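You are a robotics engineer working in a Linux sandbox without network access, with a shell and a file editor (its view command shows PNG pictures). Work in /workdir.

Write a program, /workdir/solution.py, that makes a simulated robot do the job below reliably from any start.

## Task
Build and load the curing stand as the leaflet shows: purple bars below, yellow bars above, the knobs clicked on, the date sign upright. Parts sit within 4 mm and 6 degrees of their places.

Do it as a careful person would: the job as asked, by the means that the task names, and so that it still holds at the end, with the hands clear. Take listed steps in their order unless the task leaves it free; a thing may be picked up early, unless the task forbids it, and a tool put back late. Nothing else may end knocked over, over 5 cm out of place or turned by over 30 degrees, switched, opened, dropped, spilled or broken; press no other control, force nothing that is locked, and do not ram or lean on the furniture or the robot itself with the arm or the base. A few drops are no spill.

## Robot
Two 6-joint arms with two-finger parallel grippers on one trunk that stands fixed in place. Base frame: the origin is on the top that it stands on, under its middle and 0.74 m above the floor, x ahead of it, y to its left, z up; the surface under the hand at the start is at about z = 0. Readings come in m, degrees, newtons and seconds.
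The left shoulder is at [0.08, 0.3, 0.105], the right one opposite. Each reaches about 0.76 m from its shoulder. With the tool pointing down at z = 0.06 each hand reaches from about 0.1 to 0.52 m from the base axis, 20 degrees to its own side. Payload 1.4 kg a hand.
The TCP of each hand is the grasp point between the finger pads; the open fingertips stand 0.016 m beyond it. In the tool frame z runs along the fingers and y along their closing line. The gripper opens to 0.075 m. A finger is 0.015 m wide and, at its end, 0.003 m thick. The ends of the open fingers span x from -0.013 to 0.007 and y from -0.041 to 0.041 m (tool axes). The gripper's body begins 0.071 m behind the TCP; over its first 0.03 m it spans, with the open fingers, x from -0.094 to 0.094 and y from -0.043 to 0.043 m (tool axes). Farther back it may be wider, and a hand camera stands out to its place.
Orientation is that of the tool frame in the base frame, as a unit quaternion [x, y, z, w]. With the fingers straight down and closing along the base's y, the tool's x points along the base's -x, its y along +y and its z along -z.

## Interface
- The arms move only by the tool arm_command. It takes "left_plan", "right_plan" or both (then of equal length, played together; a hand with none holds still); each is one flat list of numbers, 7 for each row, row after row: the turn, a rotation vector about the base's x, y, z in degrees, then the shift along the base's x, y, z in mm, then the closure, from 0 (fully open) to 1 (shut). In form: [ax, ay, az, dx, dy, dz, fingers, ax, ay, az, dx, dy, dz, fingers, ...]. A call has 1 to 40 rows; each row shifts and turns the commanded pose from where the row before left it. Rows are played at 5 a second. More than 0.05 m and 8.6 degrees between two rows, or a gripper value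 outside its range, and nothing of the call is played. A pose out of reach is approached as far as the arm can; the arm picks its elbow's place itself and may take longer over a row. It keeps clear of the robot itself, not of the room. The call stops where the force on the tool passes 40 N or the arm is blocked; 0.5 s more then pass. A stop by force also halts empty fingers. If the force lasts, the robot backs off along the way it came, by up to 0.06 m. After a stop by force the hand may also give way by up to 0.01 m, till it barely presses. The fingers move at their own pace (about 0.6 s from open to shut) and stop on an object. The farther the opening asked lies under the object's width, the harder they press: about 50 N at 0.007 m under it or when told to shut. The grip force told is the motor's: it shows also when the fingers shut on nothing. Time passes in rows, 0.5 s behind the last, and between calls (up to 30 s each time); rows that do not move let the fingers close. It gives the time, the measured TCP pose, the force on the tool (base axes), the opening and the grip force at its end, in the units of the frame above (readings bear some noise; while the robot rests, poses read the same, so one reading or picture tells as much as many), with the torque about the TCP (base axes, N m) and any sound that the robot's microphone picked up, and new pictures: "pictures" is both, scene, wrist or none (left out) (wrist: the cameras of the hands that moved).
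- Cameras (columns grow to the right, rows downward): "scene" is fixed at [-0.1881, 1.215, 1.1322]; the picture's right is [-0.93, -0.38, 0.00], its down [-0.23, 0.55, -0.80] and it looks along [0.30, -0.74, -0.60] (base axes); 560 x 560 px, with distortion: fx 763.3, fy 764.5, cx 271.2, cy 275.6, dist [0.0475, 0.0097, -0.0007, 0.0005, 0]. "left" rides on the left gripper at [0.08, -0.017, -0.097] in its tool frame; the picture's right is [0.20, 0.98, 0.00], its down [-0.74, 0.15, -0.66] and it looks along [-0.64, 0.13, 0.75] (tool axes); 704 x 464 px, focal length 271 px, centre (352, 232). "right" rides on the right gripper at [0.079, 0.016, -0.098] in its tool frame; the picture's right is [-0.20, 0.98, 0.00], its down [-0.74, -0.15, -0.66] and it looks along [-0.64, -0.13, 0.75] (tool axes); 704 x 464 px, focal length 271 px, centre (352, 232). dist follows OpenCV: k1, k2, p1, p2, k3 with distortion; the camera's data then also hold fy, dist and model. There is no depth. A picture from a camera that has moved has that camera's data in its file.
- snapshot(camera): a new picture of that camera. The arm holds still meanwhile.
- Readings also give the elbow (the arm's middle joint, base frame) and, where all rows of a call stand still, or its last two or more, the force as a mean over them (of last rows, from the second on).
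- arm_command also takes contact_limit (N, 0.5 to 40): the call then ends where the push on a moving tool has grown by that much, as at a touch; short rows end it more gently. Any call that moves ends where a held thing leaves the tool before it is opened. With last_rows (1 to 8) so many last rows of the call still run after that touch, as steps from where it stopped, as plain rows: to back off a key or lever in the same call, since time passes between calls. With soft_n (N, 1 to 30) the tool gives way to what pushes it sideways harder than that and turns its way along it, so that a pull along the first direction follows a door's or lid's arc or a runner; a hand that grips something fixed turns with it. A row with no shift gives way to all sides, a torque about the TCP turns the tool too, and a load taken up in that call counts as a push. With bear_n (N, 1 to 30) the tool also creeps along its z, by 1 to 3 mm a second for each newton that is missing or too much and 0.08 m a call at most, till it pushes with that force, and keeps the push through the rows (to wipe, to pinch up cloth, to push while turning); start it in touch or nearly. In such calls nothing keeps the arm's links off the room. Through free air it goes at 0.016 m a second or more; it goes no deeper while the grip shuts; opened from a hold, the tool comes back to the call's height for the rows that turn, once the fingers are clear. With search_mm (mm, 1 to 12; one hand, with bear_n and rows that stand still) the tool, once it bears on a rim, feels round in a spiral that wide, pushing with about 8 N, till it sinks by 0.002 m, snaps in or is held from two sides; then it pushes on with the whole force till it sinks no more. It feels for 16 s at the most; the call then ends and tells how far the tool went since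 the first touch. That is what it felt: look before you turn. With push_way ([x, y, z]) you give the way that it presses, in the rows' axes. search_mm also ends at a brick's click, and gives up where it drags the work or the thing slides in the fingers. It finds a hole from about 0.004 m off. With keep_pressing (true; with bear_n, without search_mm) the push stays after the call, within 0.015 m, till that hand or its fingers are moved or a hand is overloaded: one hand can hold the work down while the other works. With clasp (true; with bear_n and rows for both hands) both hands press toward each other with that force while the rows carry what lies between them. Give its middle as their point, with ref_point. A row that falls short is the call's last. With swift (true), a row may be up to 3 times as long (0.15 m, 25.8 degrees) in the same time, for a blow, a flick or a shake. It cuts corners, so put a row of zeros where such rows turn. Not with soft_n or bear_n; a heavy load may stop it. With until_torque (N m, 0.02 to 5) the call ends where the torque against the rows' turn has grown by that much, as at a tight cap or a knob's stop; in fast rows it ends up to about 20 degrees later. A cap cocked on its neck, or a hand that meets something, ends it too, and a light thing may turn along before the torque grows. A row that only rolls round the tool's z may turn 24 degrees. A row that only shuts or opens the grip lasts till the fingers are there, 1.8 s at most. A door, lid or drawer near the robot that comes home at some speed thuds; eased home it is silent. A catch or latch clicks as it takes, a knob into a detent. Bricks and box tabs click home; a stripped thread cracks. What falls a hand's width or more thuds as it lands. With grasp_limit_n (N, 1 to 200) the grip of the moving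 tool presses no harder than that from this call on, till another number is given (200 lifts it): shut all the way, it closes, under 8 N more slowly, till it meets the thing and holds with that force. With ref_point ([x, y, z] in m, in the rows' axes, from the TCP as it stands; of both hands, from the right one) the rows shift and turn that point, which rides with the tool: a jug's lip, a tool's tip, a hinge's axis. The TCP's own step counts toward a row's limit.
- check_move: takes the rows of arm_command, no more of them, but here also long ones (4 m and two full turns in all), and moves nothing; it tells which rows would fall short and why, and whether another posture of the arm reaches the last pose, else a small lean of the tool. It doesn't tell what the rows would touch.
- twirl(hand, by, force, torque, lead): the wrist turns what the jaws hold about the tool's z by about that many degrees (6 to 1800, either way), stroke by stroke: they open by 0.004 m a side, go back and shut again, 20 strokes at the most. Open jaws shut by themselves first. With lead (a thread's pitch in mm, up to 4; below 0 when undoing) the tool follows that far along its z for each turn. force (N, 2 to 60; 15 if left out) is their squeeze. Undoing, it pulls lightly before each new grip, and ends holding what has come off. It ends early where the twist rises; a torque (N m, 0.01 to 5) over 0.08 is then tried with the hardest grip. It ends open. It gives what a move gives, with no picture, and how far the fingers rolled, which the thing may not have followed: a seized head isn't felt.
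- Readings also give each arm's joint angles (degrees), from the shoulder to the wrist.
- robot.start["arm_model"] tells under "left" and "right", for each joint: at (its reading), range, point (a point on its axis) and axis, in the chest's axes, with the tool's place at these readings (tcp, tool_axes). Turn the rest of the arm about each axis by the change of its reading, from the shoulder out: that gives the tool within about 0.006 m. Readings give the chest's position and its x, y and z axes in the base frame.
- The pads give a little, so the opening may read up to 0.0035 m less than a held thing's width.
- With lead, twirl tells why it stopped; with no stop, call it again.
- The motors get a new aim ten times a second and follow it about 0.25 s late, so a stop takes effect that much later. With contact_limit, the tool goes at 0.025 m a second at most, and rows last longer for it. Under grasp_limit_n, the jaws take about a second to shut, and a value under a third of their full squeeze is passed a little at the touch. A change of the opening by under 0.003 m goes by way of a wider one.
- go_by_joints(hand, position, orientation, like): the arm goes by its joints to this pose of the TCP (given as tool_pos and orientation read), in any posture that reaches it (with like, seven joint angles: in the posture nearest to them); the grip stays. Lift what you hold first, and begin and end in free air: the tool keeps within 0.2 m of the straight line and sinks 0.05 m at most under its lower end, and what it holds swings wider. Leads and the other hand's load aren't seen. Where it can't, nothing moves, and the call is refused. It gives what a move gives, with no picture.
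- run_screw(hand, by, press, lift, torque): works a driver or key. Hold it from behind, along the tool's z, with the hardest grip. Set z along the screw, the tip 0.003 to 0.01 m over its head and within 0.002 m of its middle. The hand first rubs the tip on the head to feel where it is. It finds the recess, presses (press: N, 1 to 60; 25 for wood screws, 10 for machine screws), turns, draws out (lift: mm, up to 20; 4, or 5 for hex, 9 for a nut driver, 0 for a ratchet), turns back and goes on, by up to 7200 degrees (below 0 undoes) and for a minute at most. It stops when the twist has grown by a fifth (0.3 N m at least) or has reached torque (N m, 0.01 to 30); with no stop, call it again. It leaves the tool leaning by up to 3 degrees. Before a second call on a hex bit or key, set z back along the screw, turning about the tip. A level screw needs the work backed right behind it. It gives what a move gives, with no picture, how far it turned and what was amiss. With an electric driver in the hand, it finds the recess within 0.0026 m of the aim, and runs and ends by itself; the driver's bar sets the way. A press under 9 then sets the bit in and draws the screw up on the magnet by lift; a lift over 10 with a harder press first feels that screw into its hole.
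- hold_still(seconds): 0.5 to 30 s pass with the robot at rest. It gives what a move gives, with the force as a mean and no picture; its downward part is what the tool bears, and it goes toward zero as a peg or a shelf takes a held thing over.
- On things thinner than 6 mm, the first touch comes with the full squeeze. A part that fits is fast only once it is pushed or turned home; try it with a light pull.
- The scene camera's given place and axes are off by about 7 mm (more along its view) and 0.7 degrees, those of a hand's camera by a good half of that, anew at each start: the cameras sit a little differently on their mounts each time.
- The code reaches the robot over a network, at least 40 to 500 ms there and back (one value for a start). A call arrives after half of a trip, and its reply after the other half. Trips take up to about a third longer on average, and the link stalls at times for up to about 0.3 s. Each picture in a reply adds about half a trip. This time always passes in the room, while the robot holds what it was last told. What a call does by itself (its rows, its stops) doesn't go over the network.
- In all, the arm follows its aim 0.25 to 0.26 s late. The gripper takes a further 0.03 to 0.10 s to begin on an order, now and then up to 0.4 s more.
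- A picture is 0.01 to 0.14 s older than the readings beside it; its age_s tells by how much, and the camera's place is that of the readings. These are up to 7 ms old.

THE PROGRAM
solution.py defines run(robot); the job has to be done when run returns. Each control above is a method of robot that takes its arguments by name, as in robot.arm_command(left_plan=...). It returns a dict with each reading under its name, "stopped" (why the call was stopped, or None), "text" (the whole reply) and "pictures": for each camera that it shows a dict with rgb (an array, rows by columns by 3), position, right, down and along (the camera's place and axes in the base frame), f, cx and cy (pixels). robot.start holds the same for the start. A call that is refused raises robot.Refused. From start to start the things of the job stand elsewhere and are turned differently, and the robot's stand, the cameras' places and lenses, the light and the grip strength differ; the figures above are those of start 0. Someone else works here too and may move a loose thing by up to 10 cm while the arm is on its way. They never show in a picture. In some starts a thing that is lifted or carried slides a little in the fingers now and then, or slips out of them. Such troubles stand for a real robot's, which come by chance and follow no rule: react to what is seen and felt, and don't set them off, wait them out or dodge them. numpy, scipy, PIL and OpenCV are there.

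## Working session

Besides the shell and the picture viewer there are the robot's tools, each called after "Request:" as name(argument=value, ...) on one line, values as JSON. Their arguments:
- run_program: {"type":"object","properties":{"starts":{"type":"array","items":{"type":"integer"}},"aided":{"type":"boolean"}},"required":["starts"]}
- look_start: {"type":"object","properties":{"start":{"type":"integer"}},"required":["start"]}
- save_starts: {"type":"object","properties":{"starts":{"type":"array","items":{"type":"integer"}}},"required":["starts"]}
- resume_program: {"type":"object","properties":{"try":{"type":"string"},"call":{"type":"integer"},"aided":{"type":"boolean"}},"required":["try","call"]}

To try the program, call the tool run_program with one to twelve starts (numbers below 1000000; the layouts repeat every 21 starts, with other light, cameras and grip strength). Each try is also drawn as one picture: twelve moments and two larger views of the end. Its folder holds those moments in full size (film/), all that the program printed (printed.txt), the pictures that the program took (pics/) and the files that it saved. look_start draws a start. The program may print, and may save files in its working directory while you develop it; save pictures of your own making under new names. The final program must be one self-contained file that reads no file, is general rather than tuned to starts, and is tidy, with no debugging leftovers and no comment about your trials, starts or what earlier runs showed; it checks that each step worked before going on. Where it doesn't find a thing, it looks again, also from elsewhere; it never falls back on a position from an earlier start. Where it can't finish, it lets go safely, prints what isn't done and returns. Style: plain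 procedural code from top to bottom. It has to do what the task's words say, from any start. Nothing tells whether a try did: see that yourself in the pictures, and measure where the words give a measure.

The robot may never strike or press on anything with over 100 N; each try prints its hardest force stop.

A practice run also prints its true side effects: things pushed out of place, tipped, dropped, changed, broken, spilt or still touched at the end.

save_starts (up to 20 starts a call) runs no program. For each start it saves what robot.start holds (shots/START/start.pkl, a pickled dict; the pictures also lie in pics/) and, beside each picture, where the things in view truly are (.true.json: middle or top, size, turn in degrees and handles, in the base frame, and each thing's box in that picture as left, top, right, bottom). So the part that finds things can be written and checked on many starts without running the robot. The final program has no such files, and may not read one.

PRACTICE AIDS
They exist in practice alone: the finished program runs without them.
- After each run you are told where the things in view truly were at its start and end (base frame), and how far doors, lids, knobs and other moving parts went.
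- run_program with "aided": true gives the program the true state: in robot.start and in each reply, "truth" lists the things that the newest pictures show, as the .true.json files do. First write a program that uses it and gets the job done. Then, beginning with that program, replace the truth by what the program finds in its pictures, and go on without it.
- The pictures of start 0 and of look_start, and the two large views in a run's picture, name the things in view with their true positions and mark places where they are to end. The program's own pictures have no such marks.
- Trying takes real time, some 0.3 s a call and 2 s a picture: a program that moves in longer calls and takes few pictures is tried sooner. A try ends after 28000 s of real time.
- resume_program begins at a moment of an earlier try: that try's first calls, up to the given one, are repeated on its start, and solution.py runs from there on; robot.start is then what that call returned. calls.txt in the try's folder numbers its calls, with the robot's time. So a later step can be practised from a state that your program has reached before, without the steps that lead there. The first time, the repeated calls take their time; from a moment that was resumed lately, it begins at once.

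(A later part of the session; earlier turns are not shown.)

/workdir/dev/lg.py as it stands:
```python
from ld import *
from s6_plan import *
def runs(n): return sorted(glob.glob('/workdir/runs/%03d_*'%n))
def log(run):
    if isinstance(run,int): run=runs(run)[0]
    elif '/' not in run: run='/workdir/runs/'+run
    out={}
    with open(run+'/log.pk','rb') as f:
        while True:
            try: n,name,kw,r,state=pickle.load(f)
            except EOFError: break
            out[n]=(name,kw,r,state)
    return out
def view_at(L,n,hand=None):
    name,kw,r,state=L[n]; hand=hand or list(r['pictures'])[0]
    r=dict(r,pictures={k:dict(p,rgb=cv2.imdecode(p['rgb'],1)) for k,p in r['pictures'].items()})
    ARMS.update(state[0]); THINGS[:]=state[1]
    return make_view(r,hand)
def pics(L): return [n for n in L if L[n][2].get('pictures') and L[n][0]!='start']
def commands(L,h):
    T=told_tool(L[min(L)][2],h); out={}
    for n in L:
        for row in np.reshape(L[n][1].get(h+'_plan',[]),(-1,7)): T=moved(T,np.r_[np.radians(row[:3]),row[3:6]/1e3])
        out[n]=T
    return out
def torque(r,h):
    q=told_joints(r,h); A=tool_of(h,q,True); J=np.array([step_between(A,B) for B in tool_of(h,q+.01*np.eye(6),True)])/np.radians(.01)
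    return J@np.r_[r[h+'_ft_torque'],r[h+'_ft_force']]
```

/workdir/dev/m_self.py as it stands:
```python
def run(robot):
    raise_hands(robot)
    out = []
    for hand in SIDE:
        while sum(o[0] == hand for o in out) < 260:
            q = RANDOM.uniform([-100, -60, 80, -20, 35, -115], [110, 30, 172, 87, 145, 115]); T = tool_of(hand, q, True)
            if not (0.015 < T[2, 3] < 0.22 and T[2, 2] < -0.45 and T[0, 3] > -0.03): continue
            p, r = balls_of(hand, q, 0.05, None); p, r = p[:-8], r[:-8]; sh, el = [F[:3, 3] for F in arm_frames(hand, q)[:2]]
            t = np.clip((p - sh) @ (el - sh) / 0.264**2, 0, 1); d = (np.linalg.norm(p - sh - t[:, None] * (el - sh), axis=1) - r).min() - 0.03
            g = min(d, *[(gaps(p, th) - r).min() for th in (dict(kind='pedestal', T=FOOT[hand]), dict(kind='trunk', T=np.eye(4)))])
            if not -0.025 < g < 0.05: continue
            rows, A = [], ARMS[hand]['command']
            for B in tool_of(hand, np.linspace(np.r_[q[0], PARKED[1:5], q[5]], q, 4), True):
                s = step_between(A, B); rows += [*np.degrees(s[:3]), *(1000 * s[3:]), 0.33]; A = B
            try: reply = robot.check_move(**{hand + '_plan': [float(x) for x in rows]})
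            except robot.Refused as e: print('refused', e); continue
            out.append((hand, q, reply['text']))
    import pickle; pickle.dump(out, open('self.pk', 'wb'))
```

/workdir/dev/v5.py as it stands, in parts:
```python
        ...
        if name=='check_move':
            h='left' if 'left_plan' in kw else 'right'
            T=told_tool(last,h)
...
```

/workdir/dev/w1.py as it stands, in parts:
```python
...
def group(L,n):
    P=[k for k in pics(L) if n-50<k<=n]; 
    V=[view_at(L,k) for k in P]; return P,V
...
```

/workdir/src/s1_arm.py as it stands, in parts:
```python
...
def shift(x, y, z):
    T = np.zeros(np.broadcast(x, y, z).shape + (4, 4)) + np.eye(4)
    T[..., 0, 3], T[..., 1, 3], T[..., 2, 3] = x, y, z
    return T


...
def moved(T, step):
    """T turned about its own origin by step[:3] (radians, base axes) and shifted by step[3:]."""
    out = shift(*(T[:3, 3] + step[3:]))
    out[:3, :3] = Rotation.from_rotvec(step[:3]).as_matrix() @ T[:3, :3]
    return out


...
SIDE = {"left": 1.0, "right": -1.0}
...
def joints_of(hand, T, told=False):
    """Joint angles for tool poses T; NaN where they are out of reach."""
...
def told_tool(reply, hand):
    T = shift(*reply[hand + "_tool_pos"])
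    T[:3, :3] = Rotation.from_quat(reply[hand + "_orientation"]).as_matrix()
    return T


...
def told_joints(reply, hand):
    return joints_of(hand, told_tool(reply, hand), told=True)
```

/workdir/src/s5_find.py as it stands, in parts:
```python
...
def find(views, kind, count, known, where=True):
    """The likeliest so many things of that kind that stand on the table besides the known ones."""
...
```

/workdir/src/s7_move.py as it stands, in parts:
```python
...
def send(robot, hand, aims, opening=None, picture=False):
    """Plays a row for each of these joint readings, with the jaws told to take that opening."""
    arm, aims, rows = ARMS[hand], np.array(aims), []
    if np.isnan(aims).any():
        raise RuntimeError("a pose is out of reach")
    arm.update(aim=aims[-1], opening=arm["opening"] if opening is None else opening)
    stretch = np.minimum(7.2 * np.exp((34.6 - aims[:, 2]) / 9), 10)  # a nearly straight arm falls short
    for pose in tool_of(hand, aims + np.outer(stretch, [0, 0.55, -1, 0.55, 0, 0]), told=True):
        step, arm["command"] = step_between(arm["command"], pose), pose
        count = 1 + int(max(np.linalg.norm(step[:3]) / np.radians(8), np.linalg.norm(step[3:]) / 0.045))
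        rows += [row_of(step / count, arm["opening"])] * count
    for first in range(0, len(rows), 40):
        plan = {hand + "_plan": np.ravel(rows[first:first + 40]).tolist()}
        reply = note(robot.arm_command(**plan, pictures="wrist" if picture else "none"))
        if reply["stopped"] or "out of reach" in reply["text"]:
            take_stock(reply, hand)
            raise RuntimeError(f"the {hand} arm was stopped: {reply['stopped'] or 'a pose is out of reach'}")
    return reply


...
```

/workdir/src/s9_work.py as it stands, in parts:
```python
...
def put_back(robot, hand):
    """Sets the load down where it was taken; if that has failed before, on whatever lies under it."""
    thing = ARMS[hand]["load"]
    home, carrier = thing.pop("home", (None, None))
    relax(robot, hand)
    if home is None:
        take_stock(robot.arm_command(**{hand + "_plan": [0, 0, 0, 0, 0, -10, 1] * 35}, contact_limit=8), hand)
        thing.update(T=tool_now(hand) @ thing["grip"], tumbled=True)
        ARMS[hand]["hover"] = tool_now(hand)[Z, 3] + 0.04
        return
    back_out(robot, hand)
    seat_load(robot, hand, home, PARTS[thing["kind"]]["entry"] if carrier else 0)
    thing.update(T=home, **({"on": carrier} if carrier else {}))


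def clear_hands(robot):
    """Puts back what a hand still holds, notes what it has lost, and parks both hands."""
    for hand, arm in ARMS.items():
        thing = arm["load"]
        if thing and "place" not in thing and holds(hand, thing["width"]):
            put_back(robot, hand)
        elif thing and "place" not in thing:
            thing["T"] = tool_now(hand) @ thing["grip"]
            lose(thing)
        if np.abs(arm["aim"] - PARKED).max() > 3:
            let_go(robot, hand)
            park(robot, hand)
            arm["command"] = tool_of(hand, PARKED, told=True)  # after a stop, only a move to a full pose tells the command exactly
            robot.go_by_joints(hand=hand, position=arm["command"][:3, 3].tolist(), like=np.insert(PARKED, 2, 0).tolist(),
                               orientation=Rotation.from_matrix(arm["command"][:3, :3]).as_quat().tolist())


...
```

View /workdir/tmp/m.png

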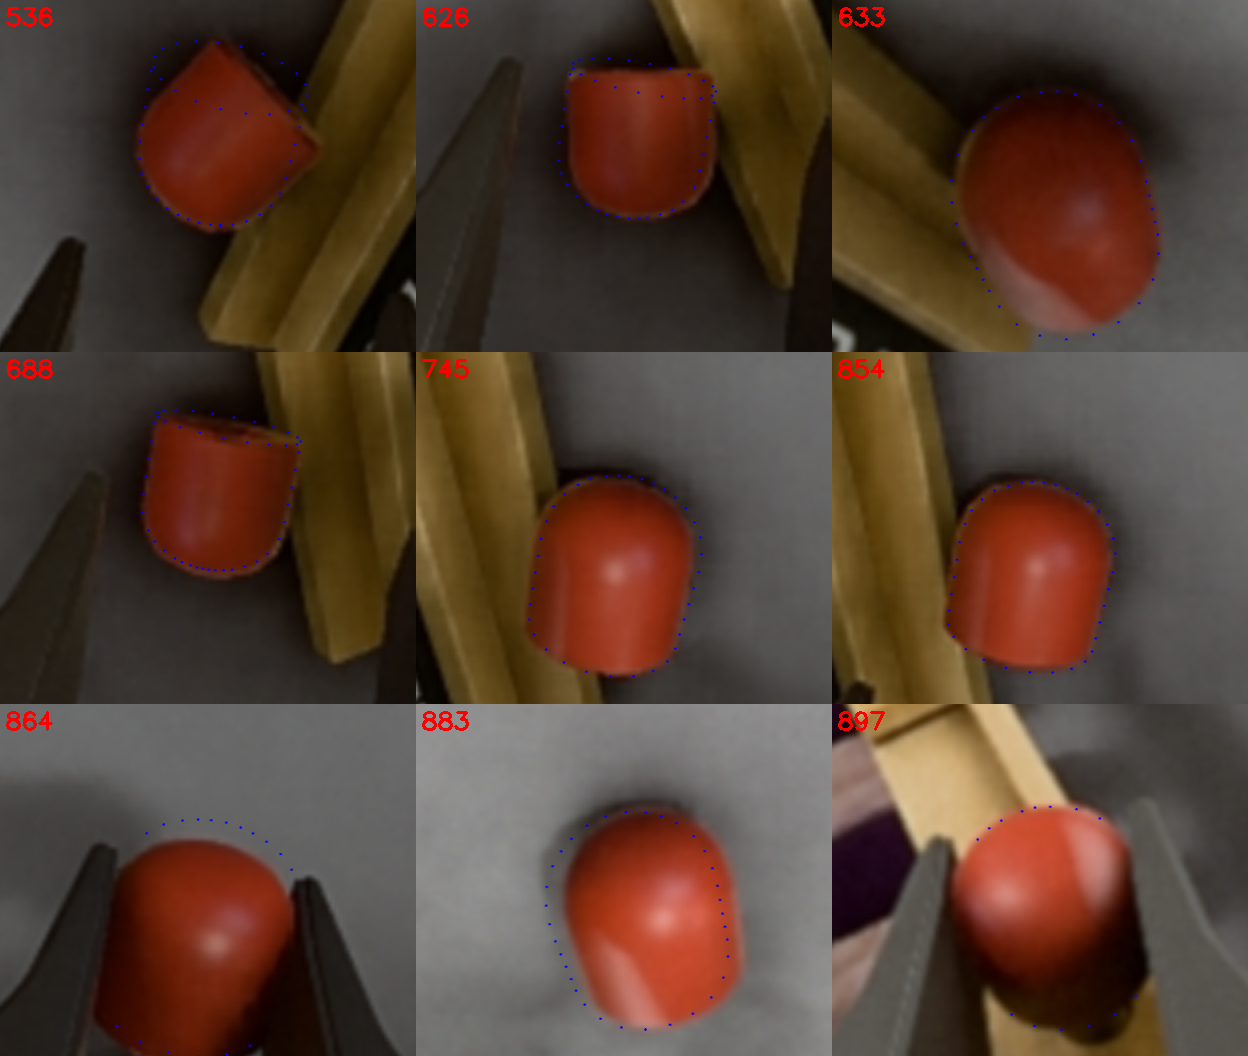

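```bash
cd /workdir/dev; cat m_self.py; cat > sc.py <<'E'
from lg import *
import re
D=[]
for run in runs(16):
    L=log(run); cmd={h:told_tool(L[0][2],h) for h in SIDE}
    for n in L:
        name,kw,r,state=L[n]
        if name=='check_move':
            h='left' if 'left_plan' in kw else 'right'; T=cmd[h]; P=[]
            for row in np.reshape(kw[h+'_plan'],(-1,7)): T=moved(T,np.r_[np.radians(row[:3]),row[3:6]/1e3]); P.append(T)
            m=re.search(r'row ([\d, ]+) \(row (\d+): (.*?); short by ([\d.]+) m and ([\d.]+)',r['text'])
            bad=[int(x) for x in m.group(1).split(',')] if m else []
            D.append(dict(run=run[-2:],n=n,hand=h,q=joints_of(h,np.array(P),True),bad=bad,why=m.group(3) if m else '',short=float(m.group(4)) if m else 0,text=r['text']))
        elif name=='arm_command':
            for h in SIDE:
                for row in np.reshape(kw.get(h+'_plan',[]),(-1,7)): cmd[h]=moved(cmd[h],np.r_[np.radians(row[:3]),row[3:6]/1e3])
                if h+'_plan' in kw and (r['stopped'] or 'out of reach' in r['text']):
                    cmd[h]=told_tool(r,h)
                    if not r['stopped']: print(run[-2:],n,h,told_joints(r,h).round(),r['text'][r['text'].find('out of reach')-60:][:330].replace('\n',' '))
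        elif name=='go_by_joints':
            cmd[kw['hand']]=shift(*kw['position']); cmd[kw['hand']][:3,:3]=Rotation.from_quat(kw['orientation']).as_matrix()
pickle.dump(D,open('../tmp/reach.pk','wb')); print(len(D),sum(bool(d['bad']) for d in D),set(d['why'] for d in D))
E
python sc.py
```

```text
def run(robot):
    raise_hands(robot)
    out = []
    for hand in SIDE:
        while sum(o[0] == hand for o in out) < 260:
            q = RANDOM.uniform([-100, -60, 80, -20, 35, -115], [110, 30, 172, 87, 145, 115]); T = tool_of(hand, q, True)
            if not (0.015 < T[2, 3] < 0.22 and T[2, 2] < -0.45 and T[0, 3] > -0.03): continue
            p, r = balls_of(hand, q, 0.05, None); p, r = p[:-8], r[:-8]; sh, el = [F[:3, 3] for F in arm_frames(hand, q)[:2]]
            t = np.clip((p - sh) @ (el - sh) / 0.264**2, 0, 1); d = (np.linalg.norm(p - sh - t[:, None] * (el - sh), axis=1) - r).min() - 0.03
            g = min(d, *[(gaps(p, th) - r).min() for th in (dict(kind='pedestal', T=FOOT[hand]), dict(kind='trunk', T=np.eye(4)))])
            if not -0.025 < g < 0.05: continue
            rows, A = [], ARMS[hand]['command']
            for B in tool_of(hand, np.linspace(np.r_[q[0], PARKED[1:5], q[5]], q, 4), True):
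                s = step_between(A, B); rows += [*np.degrees(s[:3]), *(1000 * s[3:]), 0.33]; A = B
            try: reply = robot.check_move(**{hand + '_plan': [float(x) for x in rows]})
            except robot.Refused as e: print('refused', e); continue
            out.append((hand, q, reply['text']))
    import pickle; pickle.dump(out, open('self.pk', 'wb'))
43 593 right [ 89. -15. 133.  75.  98. -40.] .8, -39.8] right_elbow: [0.0588, -0.349, 0.3599] right hand out of reach, approached as far as the arm can: row 6 (row 6: the arm would meet the robot's body; short by 0.007 m and 0.0 degrees) right joints allow a turn about the tool's z of: [0.0, -40.0] chest position: [-0.0, 0.0001, 0.105] chest axes: [[1.0, 0.0, 0.0], [0.0, 1
43 648 right [ 84.  -6. 127.  75.  95. -30.] 4.9, -29.6] right_elbow: [0.059, -0.3079, 0.368] right hand out of reach, approached as far as the arm can: row 4 (row 4: the arm would meet the robot's body; short by 0.003 m and 0.0 degrees) right joints allow a turn about the tool's z of: [160.0, -80.0] chest position: [-0.0, 0.0001, 0.105] chest axes: [[1.0, 0.0, 0.0], [0.0,
43 699 right [ 87. -15. 133.  75.  99. -41.] .6, -41.0] right_elbow: [0.058, -0.3501, 0.3599] right hand out of reach, approached as far as the arm can: row 4 (row 4: the arm would meet the robot's body; short by 0.006 m and 0.0 degrees) right joints allow a turn about the tool's z of: [0.0, -40.0] chest position: [-0.0, 0.0001, 0.105] chest axes: [[1.0, 0.0, 0.0], [0.0, 1
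48 664 right [  0.  58.  26.  88.  59. -78.] 5, -77.7] right_elbow: [0.3026, -0.2981, 0.2469] right hand out of reach, approached as far as the arm can: row 3 (row 3: joint 4 at its end (1 is at the shoulder); short by 0.006 m and 0.0 degrees) right joints allow a turn about the tool's z of: [0.0, -40.0] chest position: [-0.0001, -0.0001, 0.1049] chest axes: [[1.0, 0.0, 0.
49 165 left [ 77. -27. 154.   4.  73. -12.]  72.6, -12.4] left_elbow: [0.0381, 0.397, 0.3408] left hand out of reach, approached as far as the arm can: row 1 (row 1: the arm would meet the robot's body; short by 0.01 m and 1.0 degrees) right_tool_pos: [0.2272, -0.4671, 0.2798] right_orientation: [0.364, 0.876, -0.121, 0.292] right_ft_force: [-0.9, 0.9, 1.2] right_ft_torqu
55 1397 left [ 90.  17. 109.  18. 126.  39.] 8, 126.0, 39.1] left_elbow: [0.06, 0.202, 0.3569] left hand out of reach, approached as far as the arm can: row 3 (row 3: the arm would meet the robot's body; short by 0.008 m and 0.0 degrees) right_tool_pos: [0.2268, -0.4664, 0.279] right_orientation: [0.359, 0.877, -0.121, 0.294] right_ft_force: [0.1, 0.0, -0.4] right_ft_torqu
55 1399 left [ 90.  17. 109.  18. 126.  39.] 8, 126.0, 39.1] left_elbow: [0.06, 0.202, 0.3569] left hand out of reach, approached as far as the arm can: row 1 (row 1: the arm would meet the robot's body; short by 0.01 m and 0.0 degrees) right_tool_pos: [0.2268, -0.4664, 0.279] right_orientation: [0.359, 0.877, -0.121, 0.294] right_ft_force: [0.2, -0.2, -0.8] right_ft_torqu
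442 41 {'', "the arm would meet the robot's body"}
```

```bash
cd /workdir; ls; wc -l src/* dev/hook.py; cat src/s1*
```

```text
dev
pics
runs
shots
solution.py
src
start0
tmp
  161 src/s1_arm.py
  110 src/s2_shapes.py
  230 src/s3_see.py
  121 src/s4_cal.py
  149 src/s5_find.py
  261 src/s6_plan.py
  154 src/s7_move.py
  171 src/s8_survey.py
  296 src/s9_work.py
   46 dev/hook.py
 1699 total
"""Builds and loads the soap curing stand with two arms and their hand cameras.

The program calibrates both arms on a survey of the table, finds the parts by colour and by
their edges, and then follows the leaflet: purple bars, posts, deck, knobs, yellow bars, sign.
Lengths are in m (the drawings of the parts in mm), angles in degrees, poses are 4 x 4 matrices.
"""
import cv2
import numpy as np
from scipy import ndimage
from scipy.spatial import ConvexHull
from scipy.spatial.transform import Rotation

# ---------------------------------------------------------------- poses

X, Y, Z = 0, 1, 2
RANDOM = np.random.default_rng(0)


def turn(axis, degrees):
    angle = np.radians(degrees)
    T = np.zeros(np.shape(angle) + (4, 4)) + np.eye(4)
    i, j = (axis + 1) % 3, (axis + 2) % 3
    T[..., i, i] = T[..., j, j] = np.cos(angle)
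    T[..., j, i], T[..., i, j] = np.sin(angle), -np.sin(angle)
    return T


def shift(x, y, z):
    T = np.zeros(np.broadcast(x, y, z).shape + (4, 4)) + np.eye(4)
    T[..., 0, 3], T[..., 1, 3], T[..., 2, 3] = x, y, z
    return T


def up(T, height):
    return shift(0, 0, height) @ T


def inv(T):
    return np.linalg.inv(T)


def apply(T, points):
    return points @ np.swapaxes(T[..., :3, :3], -1, -2) + T[..., None, :3, 3]


def unit(v):
    return v / np.maximum(np.linalg.norm(v, axis=-1, keepdims=True), 1e-12)


def moved(T, step):
    """T turned about its own origin by step[:3] (radians, base axes) and shifted by step[3:]."""
    out = shift(*(T[:3, 3] + step[3:]))
    out[:3, :3] = Rotation.from_rotvec(step[:3]).as_matrix() @ T[:3, :3]
    return out


def step_between(A, B):
    return np.r_[Rotation.from_matrix(B[:3, :3] @ A[:3, :3].T).as_rotvec(), B[:3, 3] - A[:3, 3]]


def carried_to(lever):
    """What a body's step does at a point that lies so far from its origin."""
    J = np.eye(6)
    J[3:, :3] = np.cross(np.eye(3), lever).T
    return J


def spread(tilt, yaw, across, height):
    """Standard deviations of a step, from degrees and mm."""
    return np.r_[np.radians([tilt, tilt, yaw]), np.array([across, across, height]) / 1000]


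# ---------------------------------------------------------------- the arms

SIDE = {"left": 1.0, "right": -1.0}
SENSE = {"left": np.array([-1.0, 1, 1, 1, 1, 1]), "right": np.array([1.0, 1, 1, 1, -1, -1])}
ZERO = np.array([0.0, 0, 90, 90, 90, 0])
LOW = np.array([-148.0, -88, 28, -88, 2, -118])
HIGH = np.array([173.0, 118, 175, 88, 178, 118])
DOWN = turn(Y, 180)
FLANGE = shift(-0.044, 0, -0.1663) @ DOWN
GIVE = np.array([0, 0.045, 0.12, 0.35, 1.0, 0])  # degrees that a joint bends for each N m
FOOT = {hand: shift(0.06, 0.3 * side, 0) for hand, side in SIDE.items()}
# The true foot and the joint offsets come from the calibration; mount, command and reading are added later.
ARMS = {hand: dict(foot=FOOT[hand] @ turn(Y, -1), offsets=np.zeros(6)) for hand in SIDE}


def arm_frames(hand, q, told=False):
    """Shoulder, elbow, forearm's end, wrist and tool for joint angles q: the true ones, or as the robot tells them."""
    a = (np.asarray(q, float) - ZERO) * SENSE[hand]
    shoulder = (FOOT[hand] if told else ARMS[hand]["foot"]) @ turn(Z, a[..., 0]) @ shift(0.02, 0, 0.105)
    elbow = shoulder @ turn(Y, a[..., 1]) @ shift(0, 0, 0.264)
    forearm = elbow @ turn(Y, a[..., 2]) @ shift(0.245, 0, 0.06)
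    wrist = forearm @ turn(Y, a[..., 3]) @ shift(0, 0, -0.074)
    return shoulder, elbow, forearm, wrist, wrist @ turn(X, a[..., 4]) @ turn(Z, a[..., 5]) @ FLANGE


def tool_of(hand, q, told=False):
    return arm_frames(hand, q, told)[-1]


def joints_of(hand, T, told=False):
    """Joint angles for tool poses T; NaN where they are out of reach."""
    wrist = inv(FOOT[hand] if told else ARMS[hand]["foot"]) @ T @ inv(FLANGE)
    w = wrist[..., :3, 3] - [0, 0, 0.105]
    swing = np.arctan2(w[..., 1], w[..., 0])
    M = turn(Z, -np.degrees(swing)) @ wrist
    pitch = np.arctan2(M[..., 0, 2], M[..., 2, 2])
    u = np.hypot(w[..., 0], w[..., 1]) - 0.02 + 0.074 * np.sin(pitch)
    v = w[..., 2] + 0.074 * np.cos(pitch)
    upper, lower = 0.264, np.hypot(0.245, 0.06)
    cosine = (u * u + v * v - upper**2 - lower**2) / (2 * upper * lower)
    bend = np.arccos(np.where(np.abs(cosine) <= 1, cosine, np.nan))
    lift = np.arctan2(u, v) - np.arctan2(lower * np.sin(bend), upper + lower * np.cos(bend))
    fold = bend - np.arctan2(0.245, 0.06)
    sway, roll = -np.arcsin(np.clip(M[..., 1, 2], -1, 1)), np.arctan2(M[..., 1, 0], M[..., 1, 1])
    return np.degrees(np.stack([swing, lift, fold, pitch - lift - fold, sway, roll], -1)) * SENSE[hand] + ZERO


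def sag(hand, q):
    """How far the joints bend under the arm's own weight; the readings do not show it."""
    frames = arm_frames(hand, q)
    points = [F[..., :3, 3] for F in frames[:4]] + [(frames[4] @ [-0.03, 0, -0.11, 1])[..., :3]]
    masses = [0.7, 1.2, 0.95, 0.4, 0.9]
    torque = np.zeros(np.shape(q))
    for k in range(4):
        axis = frames[k][..., :3, X if k == 3 else Y]
        lever = sum(m * (p - points[k]) for m, p in zip(masses[k + 1:], points[k + 1:]))
        torque[..., k + 1] = -9.81 * np.cross(axis, lever)[..., Z]
    return GIVE * torque * SENSE[hand]


def true_joints(hand, read):
    return read + ARMS[hand]["offsets"] + sag(hand, read)


def read_joints(hand, true):
    rough = true - ARMS[hand]["offsets"]
    return rough - sag(hand, rough)


def room(hand, q):
    """Degrees left to the nearest joint limit, for true joint angles q."""
    read = read_joints(hand, q)
    return np.nan_to_num(np.minimum(read - LOW, HIGH - read).min(-1), nan=-99.0)


def told_tool(reply, hand):
    T = shift(*reply[hand + "_tool_pos"])
    T[:3, :3] = Rotation.from_quat(reply[hand + "_orientation"]).as_matrix()
    return T


def told_camera(picture):
    C = shift(*picture["position"])
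    C[:3, :3] = Rotation.from_matrix(np.c_[picture["right"], picture["down"], picture["along"]]).as_matrix()
    return C


def told_joints(reply, hand):
    return joints_of(hand, told_tool(reply, hand), told=True)
```

```bash
cd /workdir; cat src/s2* src/s3*
```

```text
from s1_arm import *


# ---------------------------------------------------------------- shapes

def box(x0, x1, y0, y1, z0, z1):
    return np.array([[x, y, z] for x in (x0, x1) for y in (y0, y1) for z in (z0, z1)], float)


def lathe(*profile, sides=20):
    """Corners of a round solid about z, from pairs of radius and height."""
    angles = np.arange(sides) * 2 * np.pi / sides
    return np.array([[r * np.cos(a), r * np.sin(a), z] for r, z in profile for a in angles])


def make_shape(solids, holes=(), gap=2.5):
    """Faces, bounding boxes and points along the edges of convex solids with round holes."""
    planes, edges = [], []
    for k, corners in enumerate(solids):
        hull = ConvexHull(corners)
        planes.append(np.unique(hull.equations.round(6), axis=0) * [1, 1, 1, 0.001])
        for f, triangle in enumerate(hull.simplices):
            for m, g in enumerate(hull.neighbors[f]):
                normals = hull.equations[[f, g], :3]
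                if f < g and normals[0] @ normals[1] < 0.9995:
                    a, b = corners[np.delete(triangle, m)]
                    count = max(1, int(np.linalg.norm(b - a) / gap))
                    for t in (np.arange(count) + 0.5) / count:
                        edges.append(np.r_[(a + t * (b - a)) / 1000, unit(b - a), normals.ravel(), k])
    edges = np.array(edges)
    for k, faces in enumerate(planes):
        heights = edges[:, :3] @ faces[:, :3].T + faces[:, 3]
        parallel = np.maximum(edges[:, 6:9] @ faces[:, :3].T, edges[:, 9:12] @ faces[:, :3].T) > 0.999
        flush = (heights.max(1) < 1e-5) & (parallel & (heights > -1e-5)).any(1)
        edges = edges[(edges[:, 12] == k) | ~(flush | (heights.max(1) < -1e-5))]
    for x, y, z, r in holes:
        rim = [np.r_[([x, y, z] + r * p) / 1000, -p[1], p[0], 0, 0, 0, 1, 0, 0, 1, -1] for p in lathe((1, 0))]
        edges = np.vstack([edges, rim])
    low, high = np.array([[c.min(0), c.max(0)] for c in solids]).transpose(1, 0, 2) / 1000
    return dict(solids=[c / 1000 for c in solids], planes=planes, middles=(low + high) / 2, halves=(high - low) / 2,
                points=edges[:, :3], tangents=edges[:, 3:6], normals=edges[:, 6:12].reshape(-1, 2, 3),
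                sharp=((edges[:, 6:9] * edges[:, 9:12]).sum(1) < 0.8) | (edges[:, 12] < 0))


def finger_solids(side, apart=0.0):
    cuts = [box(back, 7, side * (apart + inner), side * (apart + outer), z, z)[::2] for z, back, inner, outer in
            ((13.2, -2.6, -1.0, 1.8), (6, -11.4, -0.8, 3.1), (-13, -28, 0, 6.5), (-50, -58, 1.6, 22), (-62, -62, 2, 23.5))]
    return [np.vstack(pair) for pair in zip(cuts, cuts[1:])]


def jaw_outline(apart):
    """Both fingers, with only the edges that stand out against the room."""
    shape = make_shape(finger_solids(1, apart) + finger_solids(-1, apart), gap=1.5)
    points = shape["points"] * 1000
    use = (points[:, Z] > -45) & ((apart > 0) | ((points[:, X] > 6) & (np.abs(points[:, Y]) > 1.7)))
    return dict(shape, sharp=np.zeros(use.sum(), bool), **{key: shape[key][use] for key in ("points", "tangents", "normals")})


def frame_solids(feet, floor):
    """A slatted frame, long along x, with four pockets whose floor lies at that height."""
    solids, top = [], floor + 6
    for s in (1, -1):
        solids += [box(s * 108, s * 136, -55, 55, feet, floor), box(-108, 108, s * 28, s * 52, feet, floor),
                   box(-108, 108, s * 46.6, s * 52, floor, top)]
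        for a, b in ((-100, -86.2), (-57.8, -38.2), (-9.8, 9.8), (38.2, 57.8), (86.2, 100)):
            solids.append(np.vstack([box(a, b, s * 28, s * 46.6, floor, top - 3), box(a + 3, b - 3, s * 28, s * 46.6, top, top)]))
    return solids


def slot_solids(y):
    """The walls of a slot for the sign, with its middle at y."""
    return [solid for s in (1, -1) for solid in
            (box(-34, 34, y + s * 2.75, y + s * 7.75, 8, 20), box(s * 31, s * 34, y - 2.75, y + 2.75, 8, 20))]


CORNERS = [(122, 41), (-122, 41), (122, -41), (-122, -41)]
BAR = make_shape([box(-44.1, 44.1, -12.2, 12.2, -29.6, 29.6)])
POST = [lathe((10, 15.6), (10, 102)), lathe((4.9, 102), (4.9, 123), (3, 126)), lathe((3.9, 0), (5.9, 3), (5.9, 15.6))]
RACK = [box(-97, 97, -20, 20, 6, 22), box(-97, 97, -30, 30, 0, 6)]
RACK_HOLES = (-75, -25, 25, 75)
SHAPES = {
    "finger": make_shape(finger_solids(1) + [box(-90, 7, -33, 24, -71, -62)]),
    "thumb": make_shape(finger_solids(-1) + [box(-90, 7, -24, 33, -71, -62)]),
    "jaws": jaw_outline(37.5),
    "shut jaws": jaw_outline(0),
    "palm": make_shape([box(-94, 7, -43, 43, -101, -70)]),
    "base": make_shape(frame_solids(4.3, 20) + slot_solids(-74) + [box(-40, 40, -84, -52, 0.5, 8)],
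                       [(x, y, 20, 6.2) for x, y in CORNERS]),
    "deck": make_shape(frame_solids(0.5, 12), [(x, y, 12, 5.7) for x, y in CORNERS]),
    "purple": BAR,
    "yellow": BAR,
    "post": make_shape(POST),
    "knob": make_shape([lathe((11.5, 0), (11.5, 14), (10.8, 17), (8.8, 19.6), (5.8, 21.5), (3, 22.4), (0.4, 22.7))]),
    "sign": make_shape([box(-30, 30, -2, 2, 0, 45)]),
    "holder": make_shape(slot_solids(0) + [box(-36, 36, -20, 20, 0, 8)]),
    "rack": make_shape(RACK),
    "full rack": make_shape(RACK + [solid + [x, 0, 6] for x in RACK_HOLES for solid in POST[:2]]),
    "leaflet": make_shape([box(0, 8, -210, 210, 0, 300)], gap=6),
    "trunk": make_shape([lathe((47, 0), (47, 42)), lathe((33, 42), (33, 100)), box(-150, 15, -22, 22, 100, 500)], gap=20),
    "pedestal": make_shape([lathe((42, 0), (42, 150))], gap=20),
    "parked arm": make_shape([box(-150, 60, -50, 50, 130, 400), box(-120, 330, -60, 60, 220, 520)], gap=20),
}
MATERIAL = {"purple": "purple", "yellow": "yellow", "knob": "red", "sign": "dark", "leaflet": "paper", "litter": "not table"}


def gaps(points, thing):
    """How far the points are from the boxes round the thing's solids; below 0 inside."""
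    shape = SHAPES[thing["kind"]]
    out = np.abs(apply(inv(thing["T"]), points)[..., None, :] - shape["middles"]) - shape["halves"]
    return (np.linalg.norm(np.maximum(out, 0), axis=-1) + np.minimum(out.max(-1), 0)).min(-1)
from s2_shapes import *


# ---------------------------------------------------------------- pictures and edge fits

def ramp(x, start, end):
    return np.clip((x - start) / (end - start), 0, 1)


def project(view, points):
    c = (points - view["C"][:3, 3]) @ view["C"][:3, :3]
    return c[..., :2] / np.maximum(c[..., 2:], 1e-3) * view["f"] + view["centre"]


def in_frame(view, uv, border=0):
    return ((uv >= border) & (uv <= np.array(view["open"].shape[::-1]) - 1 - border)).all(-1)


def rays(view, uv):
    return unit(np.concatenate([(uv - view["centre"]) / view["f"], np.ones(uv.shape[:-1] + (1,))], -1)) @ view["C"][:3, :3].T


def depth_map(view, things):
    """How far along each pixel's ray the nearest of the things lies."""
    depth = np.full(view["open"].shape, np.inf, np.float32)
    for thing in things:
        shape, inside = SHAPES[thing["kind"]], dict(view, C=inv(thing["T"]) @ view["C"])
        for corners, faces in zip(shape["solids"], shape["planes"]):
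            if apply(inv(inside["C"]), corners)[:, Z].min() > 0.005:
                outline = cv2.convexHull(project(inside, corners).round().astype(np.int32))
                v, u = np.nonzero(cv2.fillConvexPoly(np.zeros(depth.shape, np.uint8), outline, 1))
                rate = rays(inside, np.c_[u, v]) @ faces[:, :3].T
                entry = np.where(rate < 0, faces @ inside["C"][:, 3] / np.maximum(-rate, 0.02), 0)
                depth[v, u] = np.minimum(depth[v, u], entry.max(1))
    return depth


def hand_parts(view):
    half = view["width"] / 2
    return [dict(kind=kind, T=view["tool"] @ shift(0, y, 0)) for kind, y in (("finger", half), ("thumb", -half), ("palm", 0))]


def place_view(view):
    """Works out where the hand and its camera were, by the present calibration."""
    view["tool"] = tool_of(view["hand"], true_joints(view["hand"], view["read"]))
    view["C"] = view["tool"] @ ARMS[view["hand"]]["mount"]


def make_view(reply, hand):
    """A hand's picture with the table's tint taken out, and how like each material its pixels are."""
    picture = reply["pictures"][hand]
    image = cv2.GaussianBlur(picture["rgb"].astype(np.float32), (0, 0), 0.6)
    view = dict(hand=hand, read=told_joints(reply, hand), width=reply[hand + "_gripper_width"],
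                f=picture["f"], centre=np.array([picture["cx"], picture["cy"]]) - 0.5, open=image[..., 0] >= 0)
    place_view(view)
    view["open"] = cv2.erode(depth_map(view, hand_parts(view)), np.ones((15, 15))) > 1
    way = rays(view, np.dstack(np.meshgrid(np.arange(image.shape[1]), np.arange(image.shape[0]))))
    ground = view["C"][:2, 3] + way[..., :2] * view["C"][2, 3] / np.maximum(-way[..., 2:], 1e-3)
    soft = cv2.GaussianBlur(image, (0, 0), 0.7)
    log = np.log(soft + 8)
    warmth, green = log[..., 0] - log[..., 2], log[..., 1] - (log[..., 0] + log[..., 2]) / 2
    grey = view["open"] & (np.abs(warmth - 0.1) < 0.35) & (np.abs(green) < 0.07) & (soft[..., 1] > 35) & (soft.max(2) < 235)
    table = grey & (np.abs(ground - [0.27, 0.05]) < [0.27, 0.65]).all(-1)
    table = table if table.sum() > 500 else grey
    tint, level = np.ones(3, np.float32), 120.0
    if table.any():
        table &= warmth <= np.percentile(warmth[table], 60)
        tint, level = np.median(soft[table] / soft[table][:, 1:2], axis=0), float(np.median(soft[table][:, 1]))
    R, G, B = cv2.split(soft / tint)
    chroma, hue = (R - B) / (0.5 * level + 0.5 * R), (G - B) / np.maximum(R - B, 4)
    warm = ramp(chroma, 0.14, 0.30) * ramp(hue, 0.30, 0.42)
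    purple = ramp((np.minimum(R, 0.55 * B + 0.45 * R) - G) / (R + 25), 0.01, 0.045) * ramp(chroma, 0.55, 0.4)
    red = ramp(chroma, 0.2, 0.45) * ramp(hue, 0.33, 0.22) * ramp((R - G) / (R + 10), 0.25, 0.4)
    view["image"] = image / tint
    dark = ramp(np.abs(chroma), 0.3, 0.14) * ramp(G / level, 0.75, 0.45)
    like = dict(warm=warm, purple=purple, red=red, yellow=warm * (0.5 + 0.5 * ramp(hue, 0.64, 0.74)),
                dark=dark, paper=ramp(G / level, 0.8, 1.9))
    like["not table"] = np.max([ramp(np.abs(chroma), 0.06, 0.16), ramp(G / level, 0.55, 0.35), ramp(G / level, 1.25, 1.55)], 0)
    view["like"] = {material: (255 * values).astype(np.uint8) for material, values in like.items()}
    return view


def hidden(eye, points, thing, grow):
    """Which of the points lie behind the thing, grown by so much, as seen from the eye."""
    shape, back = SHAPES[thing["kind"]], inv(thing["T"])
    eye = back[:3, :3] @ eye + back[:3, 3]
    sight = apply(back, points) - eye
    toward = shape["middles"] - eye
    near = (toward**2).sum(1) - (unit(sight) @ toward.T) ** 2 < (np.linalg.norm(shape["halves"], axis=1) + 0.003) ** 2
    out = np.zeros(len(points), bool)
    for k in np.nonzero(near.any(0))[0]:
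        faces, i = shape["planes"][k], np.nonzero(near[:, k] & ~out)[0]
        rate = sight[i] @ faces[:, :3].T
        t = (grow - faces[:, :3] @ eye - faces[:, 3]) / np.where(np.abs(rate) < 1e-12, 1e-12, rate)
        out[i] = np.where(rate < 0, t, 0).max(1) < np.where(rate >= 0, t, 1).min(1)
    return out


def seen_edges(view, thing, others):
    """The thing's edge points in the picture, their outward normals, and how a step shifts them."""
    shape, T, C = SHAPES[thing["kind"]], thing["T"], view["C"]
    facing = np.einsum("nkj,nj->nk", shape["normals"], (inv(T) @ C[:, 3])[:3] - shape["points"]) > 0
    i = np.nonzero((facing[:, 0] != facing[:, 1]) | (shape["sharp"] & facing[:, 0]))[0]
    points = apply(T, shape["points"][i])
    ok = in_frame(view, project(view, points), 4) & ((points - C[:3, 3]) @ C[:3, 2] > 0.02)
    ok[ok] = ~hidden(C[:3, 3], points[ok], thing, -0.0002)
    for other in others:
        if other is not thing and ok.any():
            ok[ok] = ~hidden(C[:3, 3], points[ok], other, 0.0008)
    i, points = i[ok], points[ok]
    uv = project(view, points)
    along = unit(project(view, points + 1e-4 * shape["tangents"][i] @ T[:3, :3].T) - uv)
    normal = along[:, ::-1] * [-1, 1]
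    outward = project(view, points + 1e-4 * shape["normals"][i].sum(1) @ T[:3, :3].T) - uv
    normal *= np.where((outward * normal).sum(1) < 0, -1, 1)[:, None]
    c = (points - C[:3, 3]) @ C[:3, :3]
    slide = np.c_[normal, -(normal * c[:, :2]).sum(1) / c[:, 2]] * (view["f"] / c[:, 2:]) @ C[:3, :3].T
    return dict(index=i, uv=uv, normal=normal, outline=facing[i, 0] != facing[i, 1],
                J=np.c_[np.cross(points - T[:3, 3], slide), slide])


def across(image, edges, reach):
    """The image's values along each edge point's normal, in steps of half a pixel."""
    steps = np.arange(-reach - 1, reach + 1.1, 0.5)[:, None]
    normal, total = edges["normal"][:, None], 0
    for aside in (-1, 0, 1):
        xy = (edges["uv"][:, None] + steps * normal + aside * normal[..., ::-1] * [-1, 1]).astype(np.float32)
        total = total + cv2.remap(image, xy, None, cv2.INTER_CUBIC, borderMode=cv2.BORDER_REPLICATE) / 3
    return total


def edge_strength(view, edges, reach):
    colours = across(view["image"], edges, reach)
    return np.linalg.norm(colours[:, 2:] - colours[:, :-2], axis=2)[:, 1:-1]


def edge_offsets(view, edges, sigma):
    """How far along its normal the nearest strong edge lies from each point, and its weight."""
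    reach = int(2.5 * sigma + 2)
    G = edge_strength(view, edges, reach)
    steps = np.arange(-reach + 0.5, reach, 0.5)
    peaks = (G[:, 1:-1] >= G[:, :-2]) & (G[:, 1:-1] > G[:, 2:])
    score = peaks * np.sqrt(G[:, 1:-1]) * np.exp(-0.5 * (steps / sigma) ** 2)
    n, j = np.arange(len(G)), score.argmax(1)
    before, top, after = G[n, j], G[n, j + 1], G[n, j + 2]
    offset = steps[j] + peaks[n, j] * 0.25 * (before - after) / np.minimum(before - 2 * top + after, -1e-6)
    return offset, peaks[n, j] * ramp(top, 2, 14) / (1 + (offset / (0.6 * sigma)) ** 2) ** 2


def likeness(view, kind):
    return view["like"][MATERIAL.get(kind, "warm")] / np.float32(255)


def edges_in(views, thing, others):
    """For each view, the seen edges of the thing and of what rides on it (kinds and poses in its frame)."""
    group = [thing] + [dict(kind=kind, T=thing["T"] @ T) for kind, T in thing.get("riders", ())]
    for view in views:
        for member in group:
            if thing["kind"] == "jaws":
                edges = seen_edges(view, thing if view["width"] > 0.07 else dict(thing, kind="shut jaws"), [])
            else:
                edges = seen_edges(view, member, list(others) + group[1:] + group[:member is not thing] + hand_parts(view))
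            if len(edges["uv"]) >= 5:
                yield view, dict(edges, kind=member["kind"], J=edges["J"] @ carried_to(member["T"][:3, 3] - thing["T"][:3, 3]))


def search_pose(views, thing, sigma, others):
    """Tries many poses round the thing's and keeps the one whose edges lie best on the pictures'."""
    tables, J = [], []
    for view, edges in edges_in(views, thing, others):
        strength = edge_strength(view, edges, 30)
        table = strength / (strength + 15) * np.where(edges["outline"], 1.0, 0.5)[:, None]
        if thing["kind"] != "jaws":
            like = across(likeness(view, edges["kind"]), edges, 30)
            table += 0.7 * (like[:, :-4] - like[:, 4:]) * edges["outline"][:, None]
        tables.append(table.astype(np.float32))
        J.append(edges["J"] * sigma)
    if not tables:
        return
    some = slice(None, None, 1 + sum(map(len, J)) // 700)
    table, J = np.vstack(tables)[some], np.vstack(J)[some]
    best, size = np.zeros((1, 6)), np.sqrt((J**2).sum(1).mean())
    for scale in (1.3, 0.6, 0.3, 0.15, 0.07):
        blurred = cv2.GaussianBlur(table, (0, 1), max(1.0, 0.4 * scale * size))
        tries = np.vstack([best, best[RANDOM.integers(len(best), size=500)] + scale * RANDOM.normal(size=(500, 6))])
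        columns = np.clip(np.rint(2 * tries @ J.T + 60), 0, 120).astype(int)
        score = 120 * blurred[np.arange(len(J)), columns].mean(1) - 0.5 * (tries**2).sum(1)
        best = tries[np.argsort(-score)[:5]]
    thing["T"] = moved(thing["T"], best[0] * sigma)


def edge_terms(view, edges, sigma):
    """Normal equations for the step that brings the edges onto the picture's."""
    offset, weight = edge_offsets(view, edges, sigma)
    weight = weight * min(1, 150 / len(weight)) / (0.6 * sigma) ** 2
    return edges["J"].T @ (edges["J"] * weight[:, None]), edges["J"].T @ (weight * offset)


def agreement(views, thing, others):
    """How well the pictures bear out the thing's outline and colour (0 to 1), and how much of it they show."""
    marks = [np.zeros(0)]
    for view, edges in edges_in(views, thing, others):
        mark = ramp(edge_offsets(view, edges, 2.2)[1], 0.05, 0.4)
        if thing["kind"] != "jaws":
            mark = mark * ramp(across(likeness(view, edges["kind"]), edges, 3)[:, :6].max(1), 0.05, 0.4)
        marks.append(mark[edges["outline"]])
    marks = np.concatenate(marks)
    return marks.sum() / (len(marks) + 2), len(marks)


def fit(views, thing, sigma, others=(), search=True):
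    """Moves the thing, by about sigma at most, onto its edges in the views; gives the agreement."""
    first = thing["T"]
    if search:
        search_pose(views, thing, sigma, others)
    for width in (2.0, 1.5, 1.0, 0.8):
        H, g = np.diag(1 / sigma**2), step_between(thing["T"], first) / sigma**2
        for view, edges in edges_in(views, thing, others):
            terms = edge_terms(view, edges, width)
            H, g = H + terms[0], g + terms[1]
        thing["T"] = moved(thing["T"], np.linalg.solve(H, g))
    thing["doubt"] = np.sqrt(np.diag(np.linalg.inv(H)))
    thing["match"], thing["shown"] = agreement(views, thing, others)
    return thing["match"]


def refit(views, thing, sigma, others):
    """A fitted copy of the thing; a far-off pose is taken only where it matches clearly better than a close one."""
    close, far = dict(thing), dict(thing)
    return far if fit(views, far, 3 * sigma, others) > fit(views, close, sigma, others) + 0.08 else close
```

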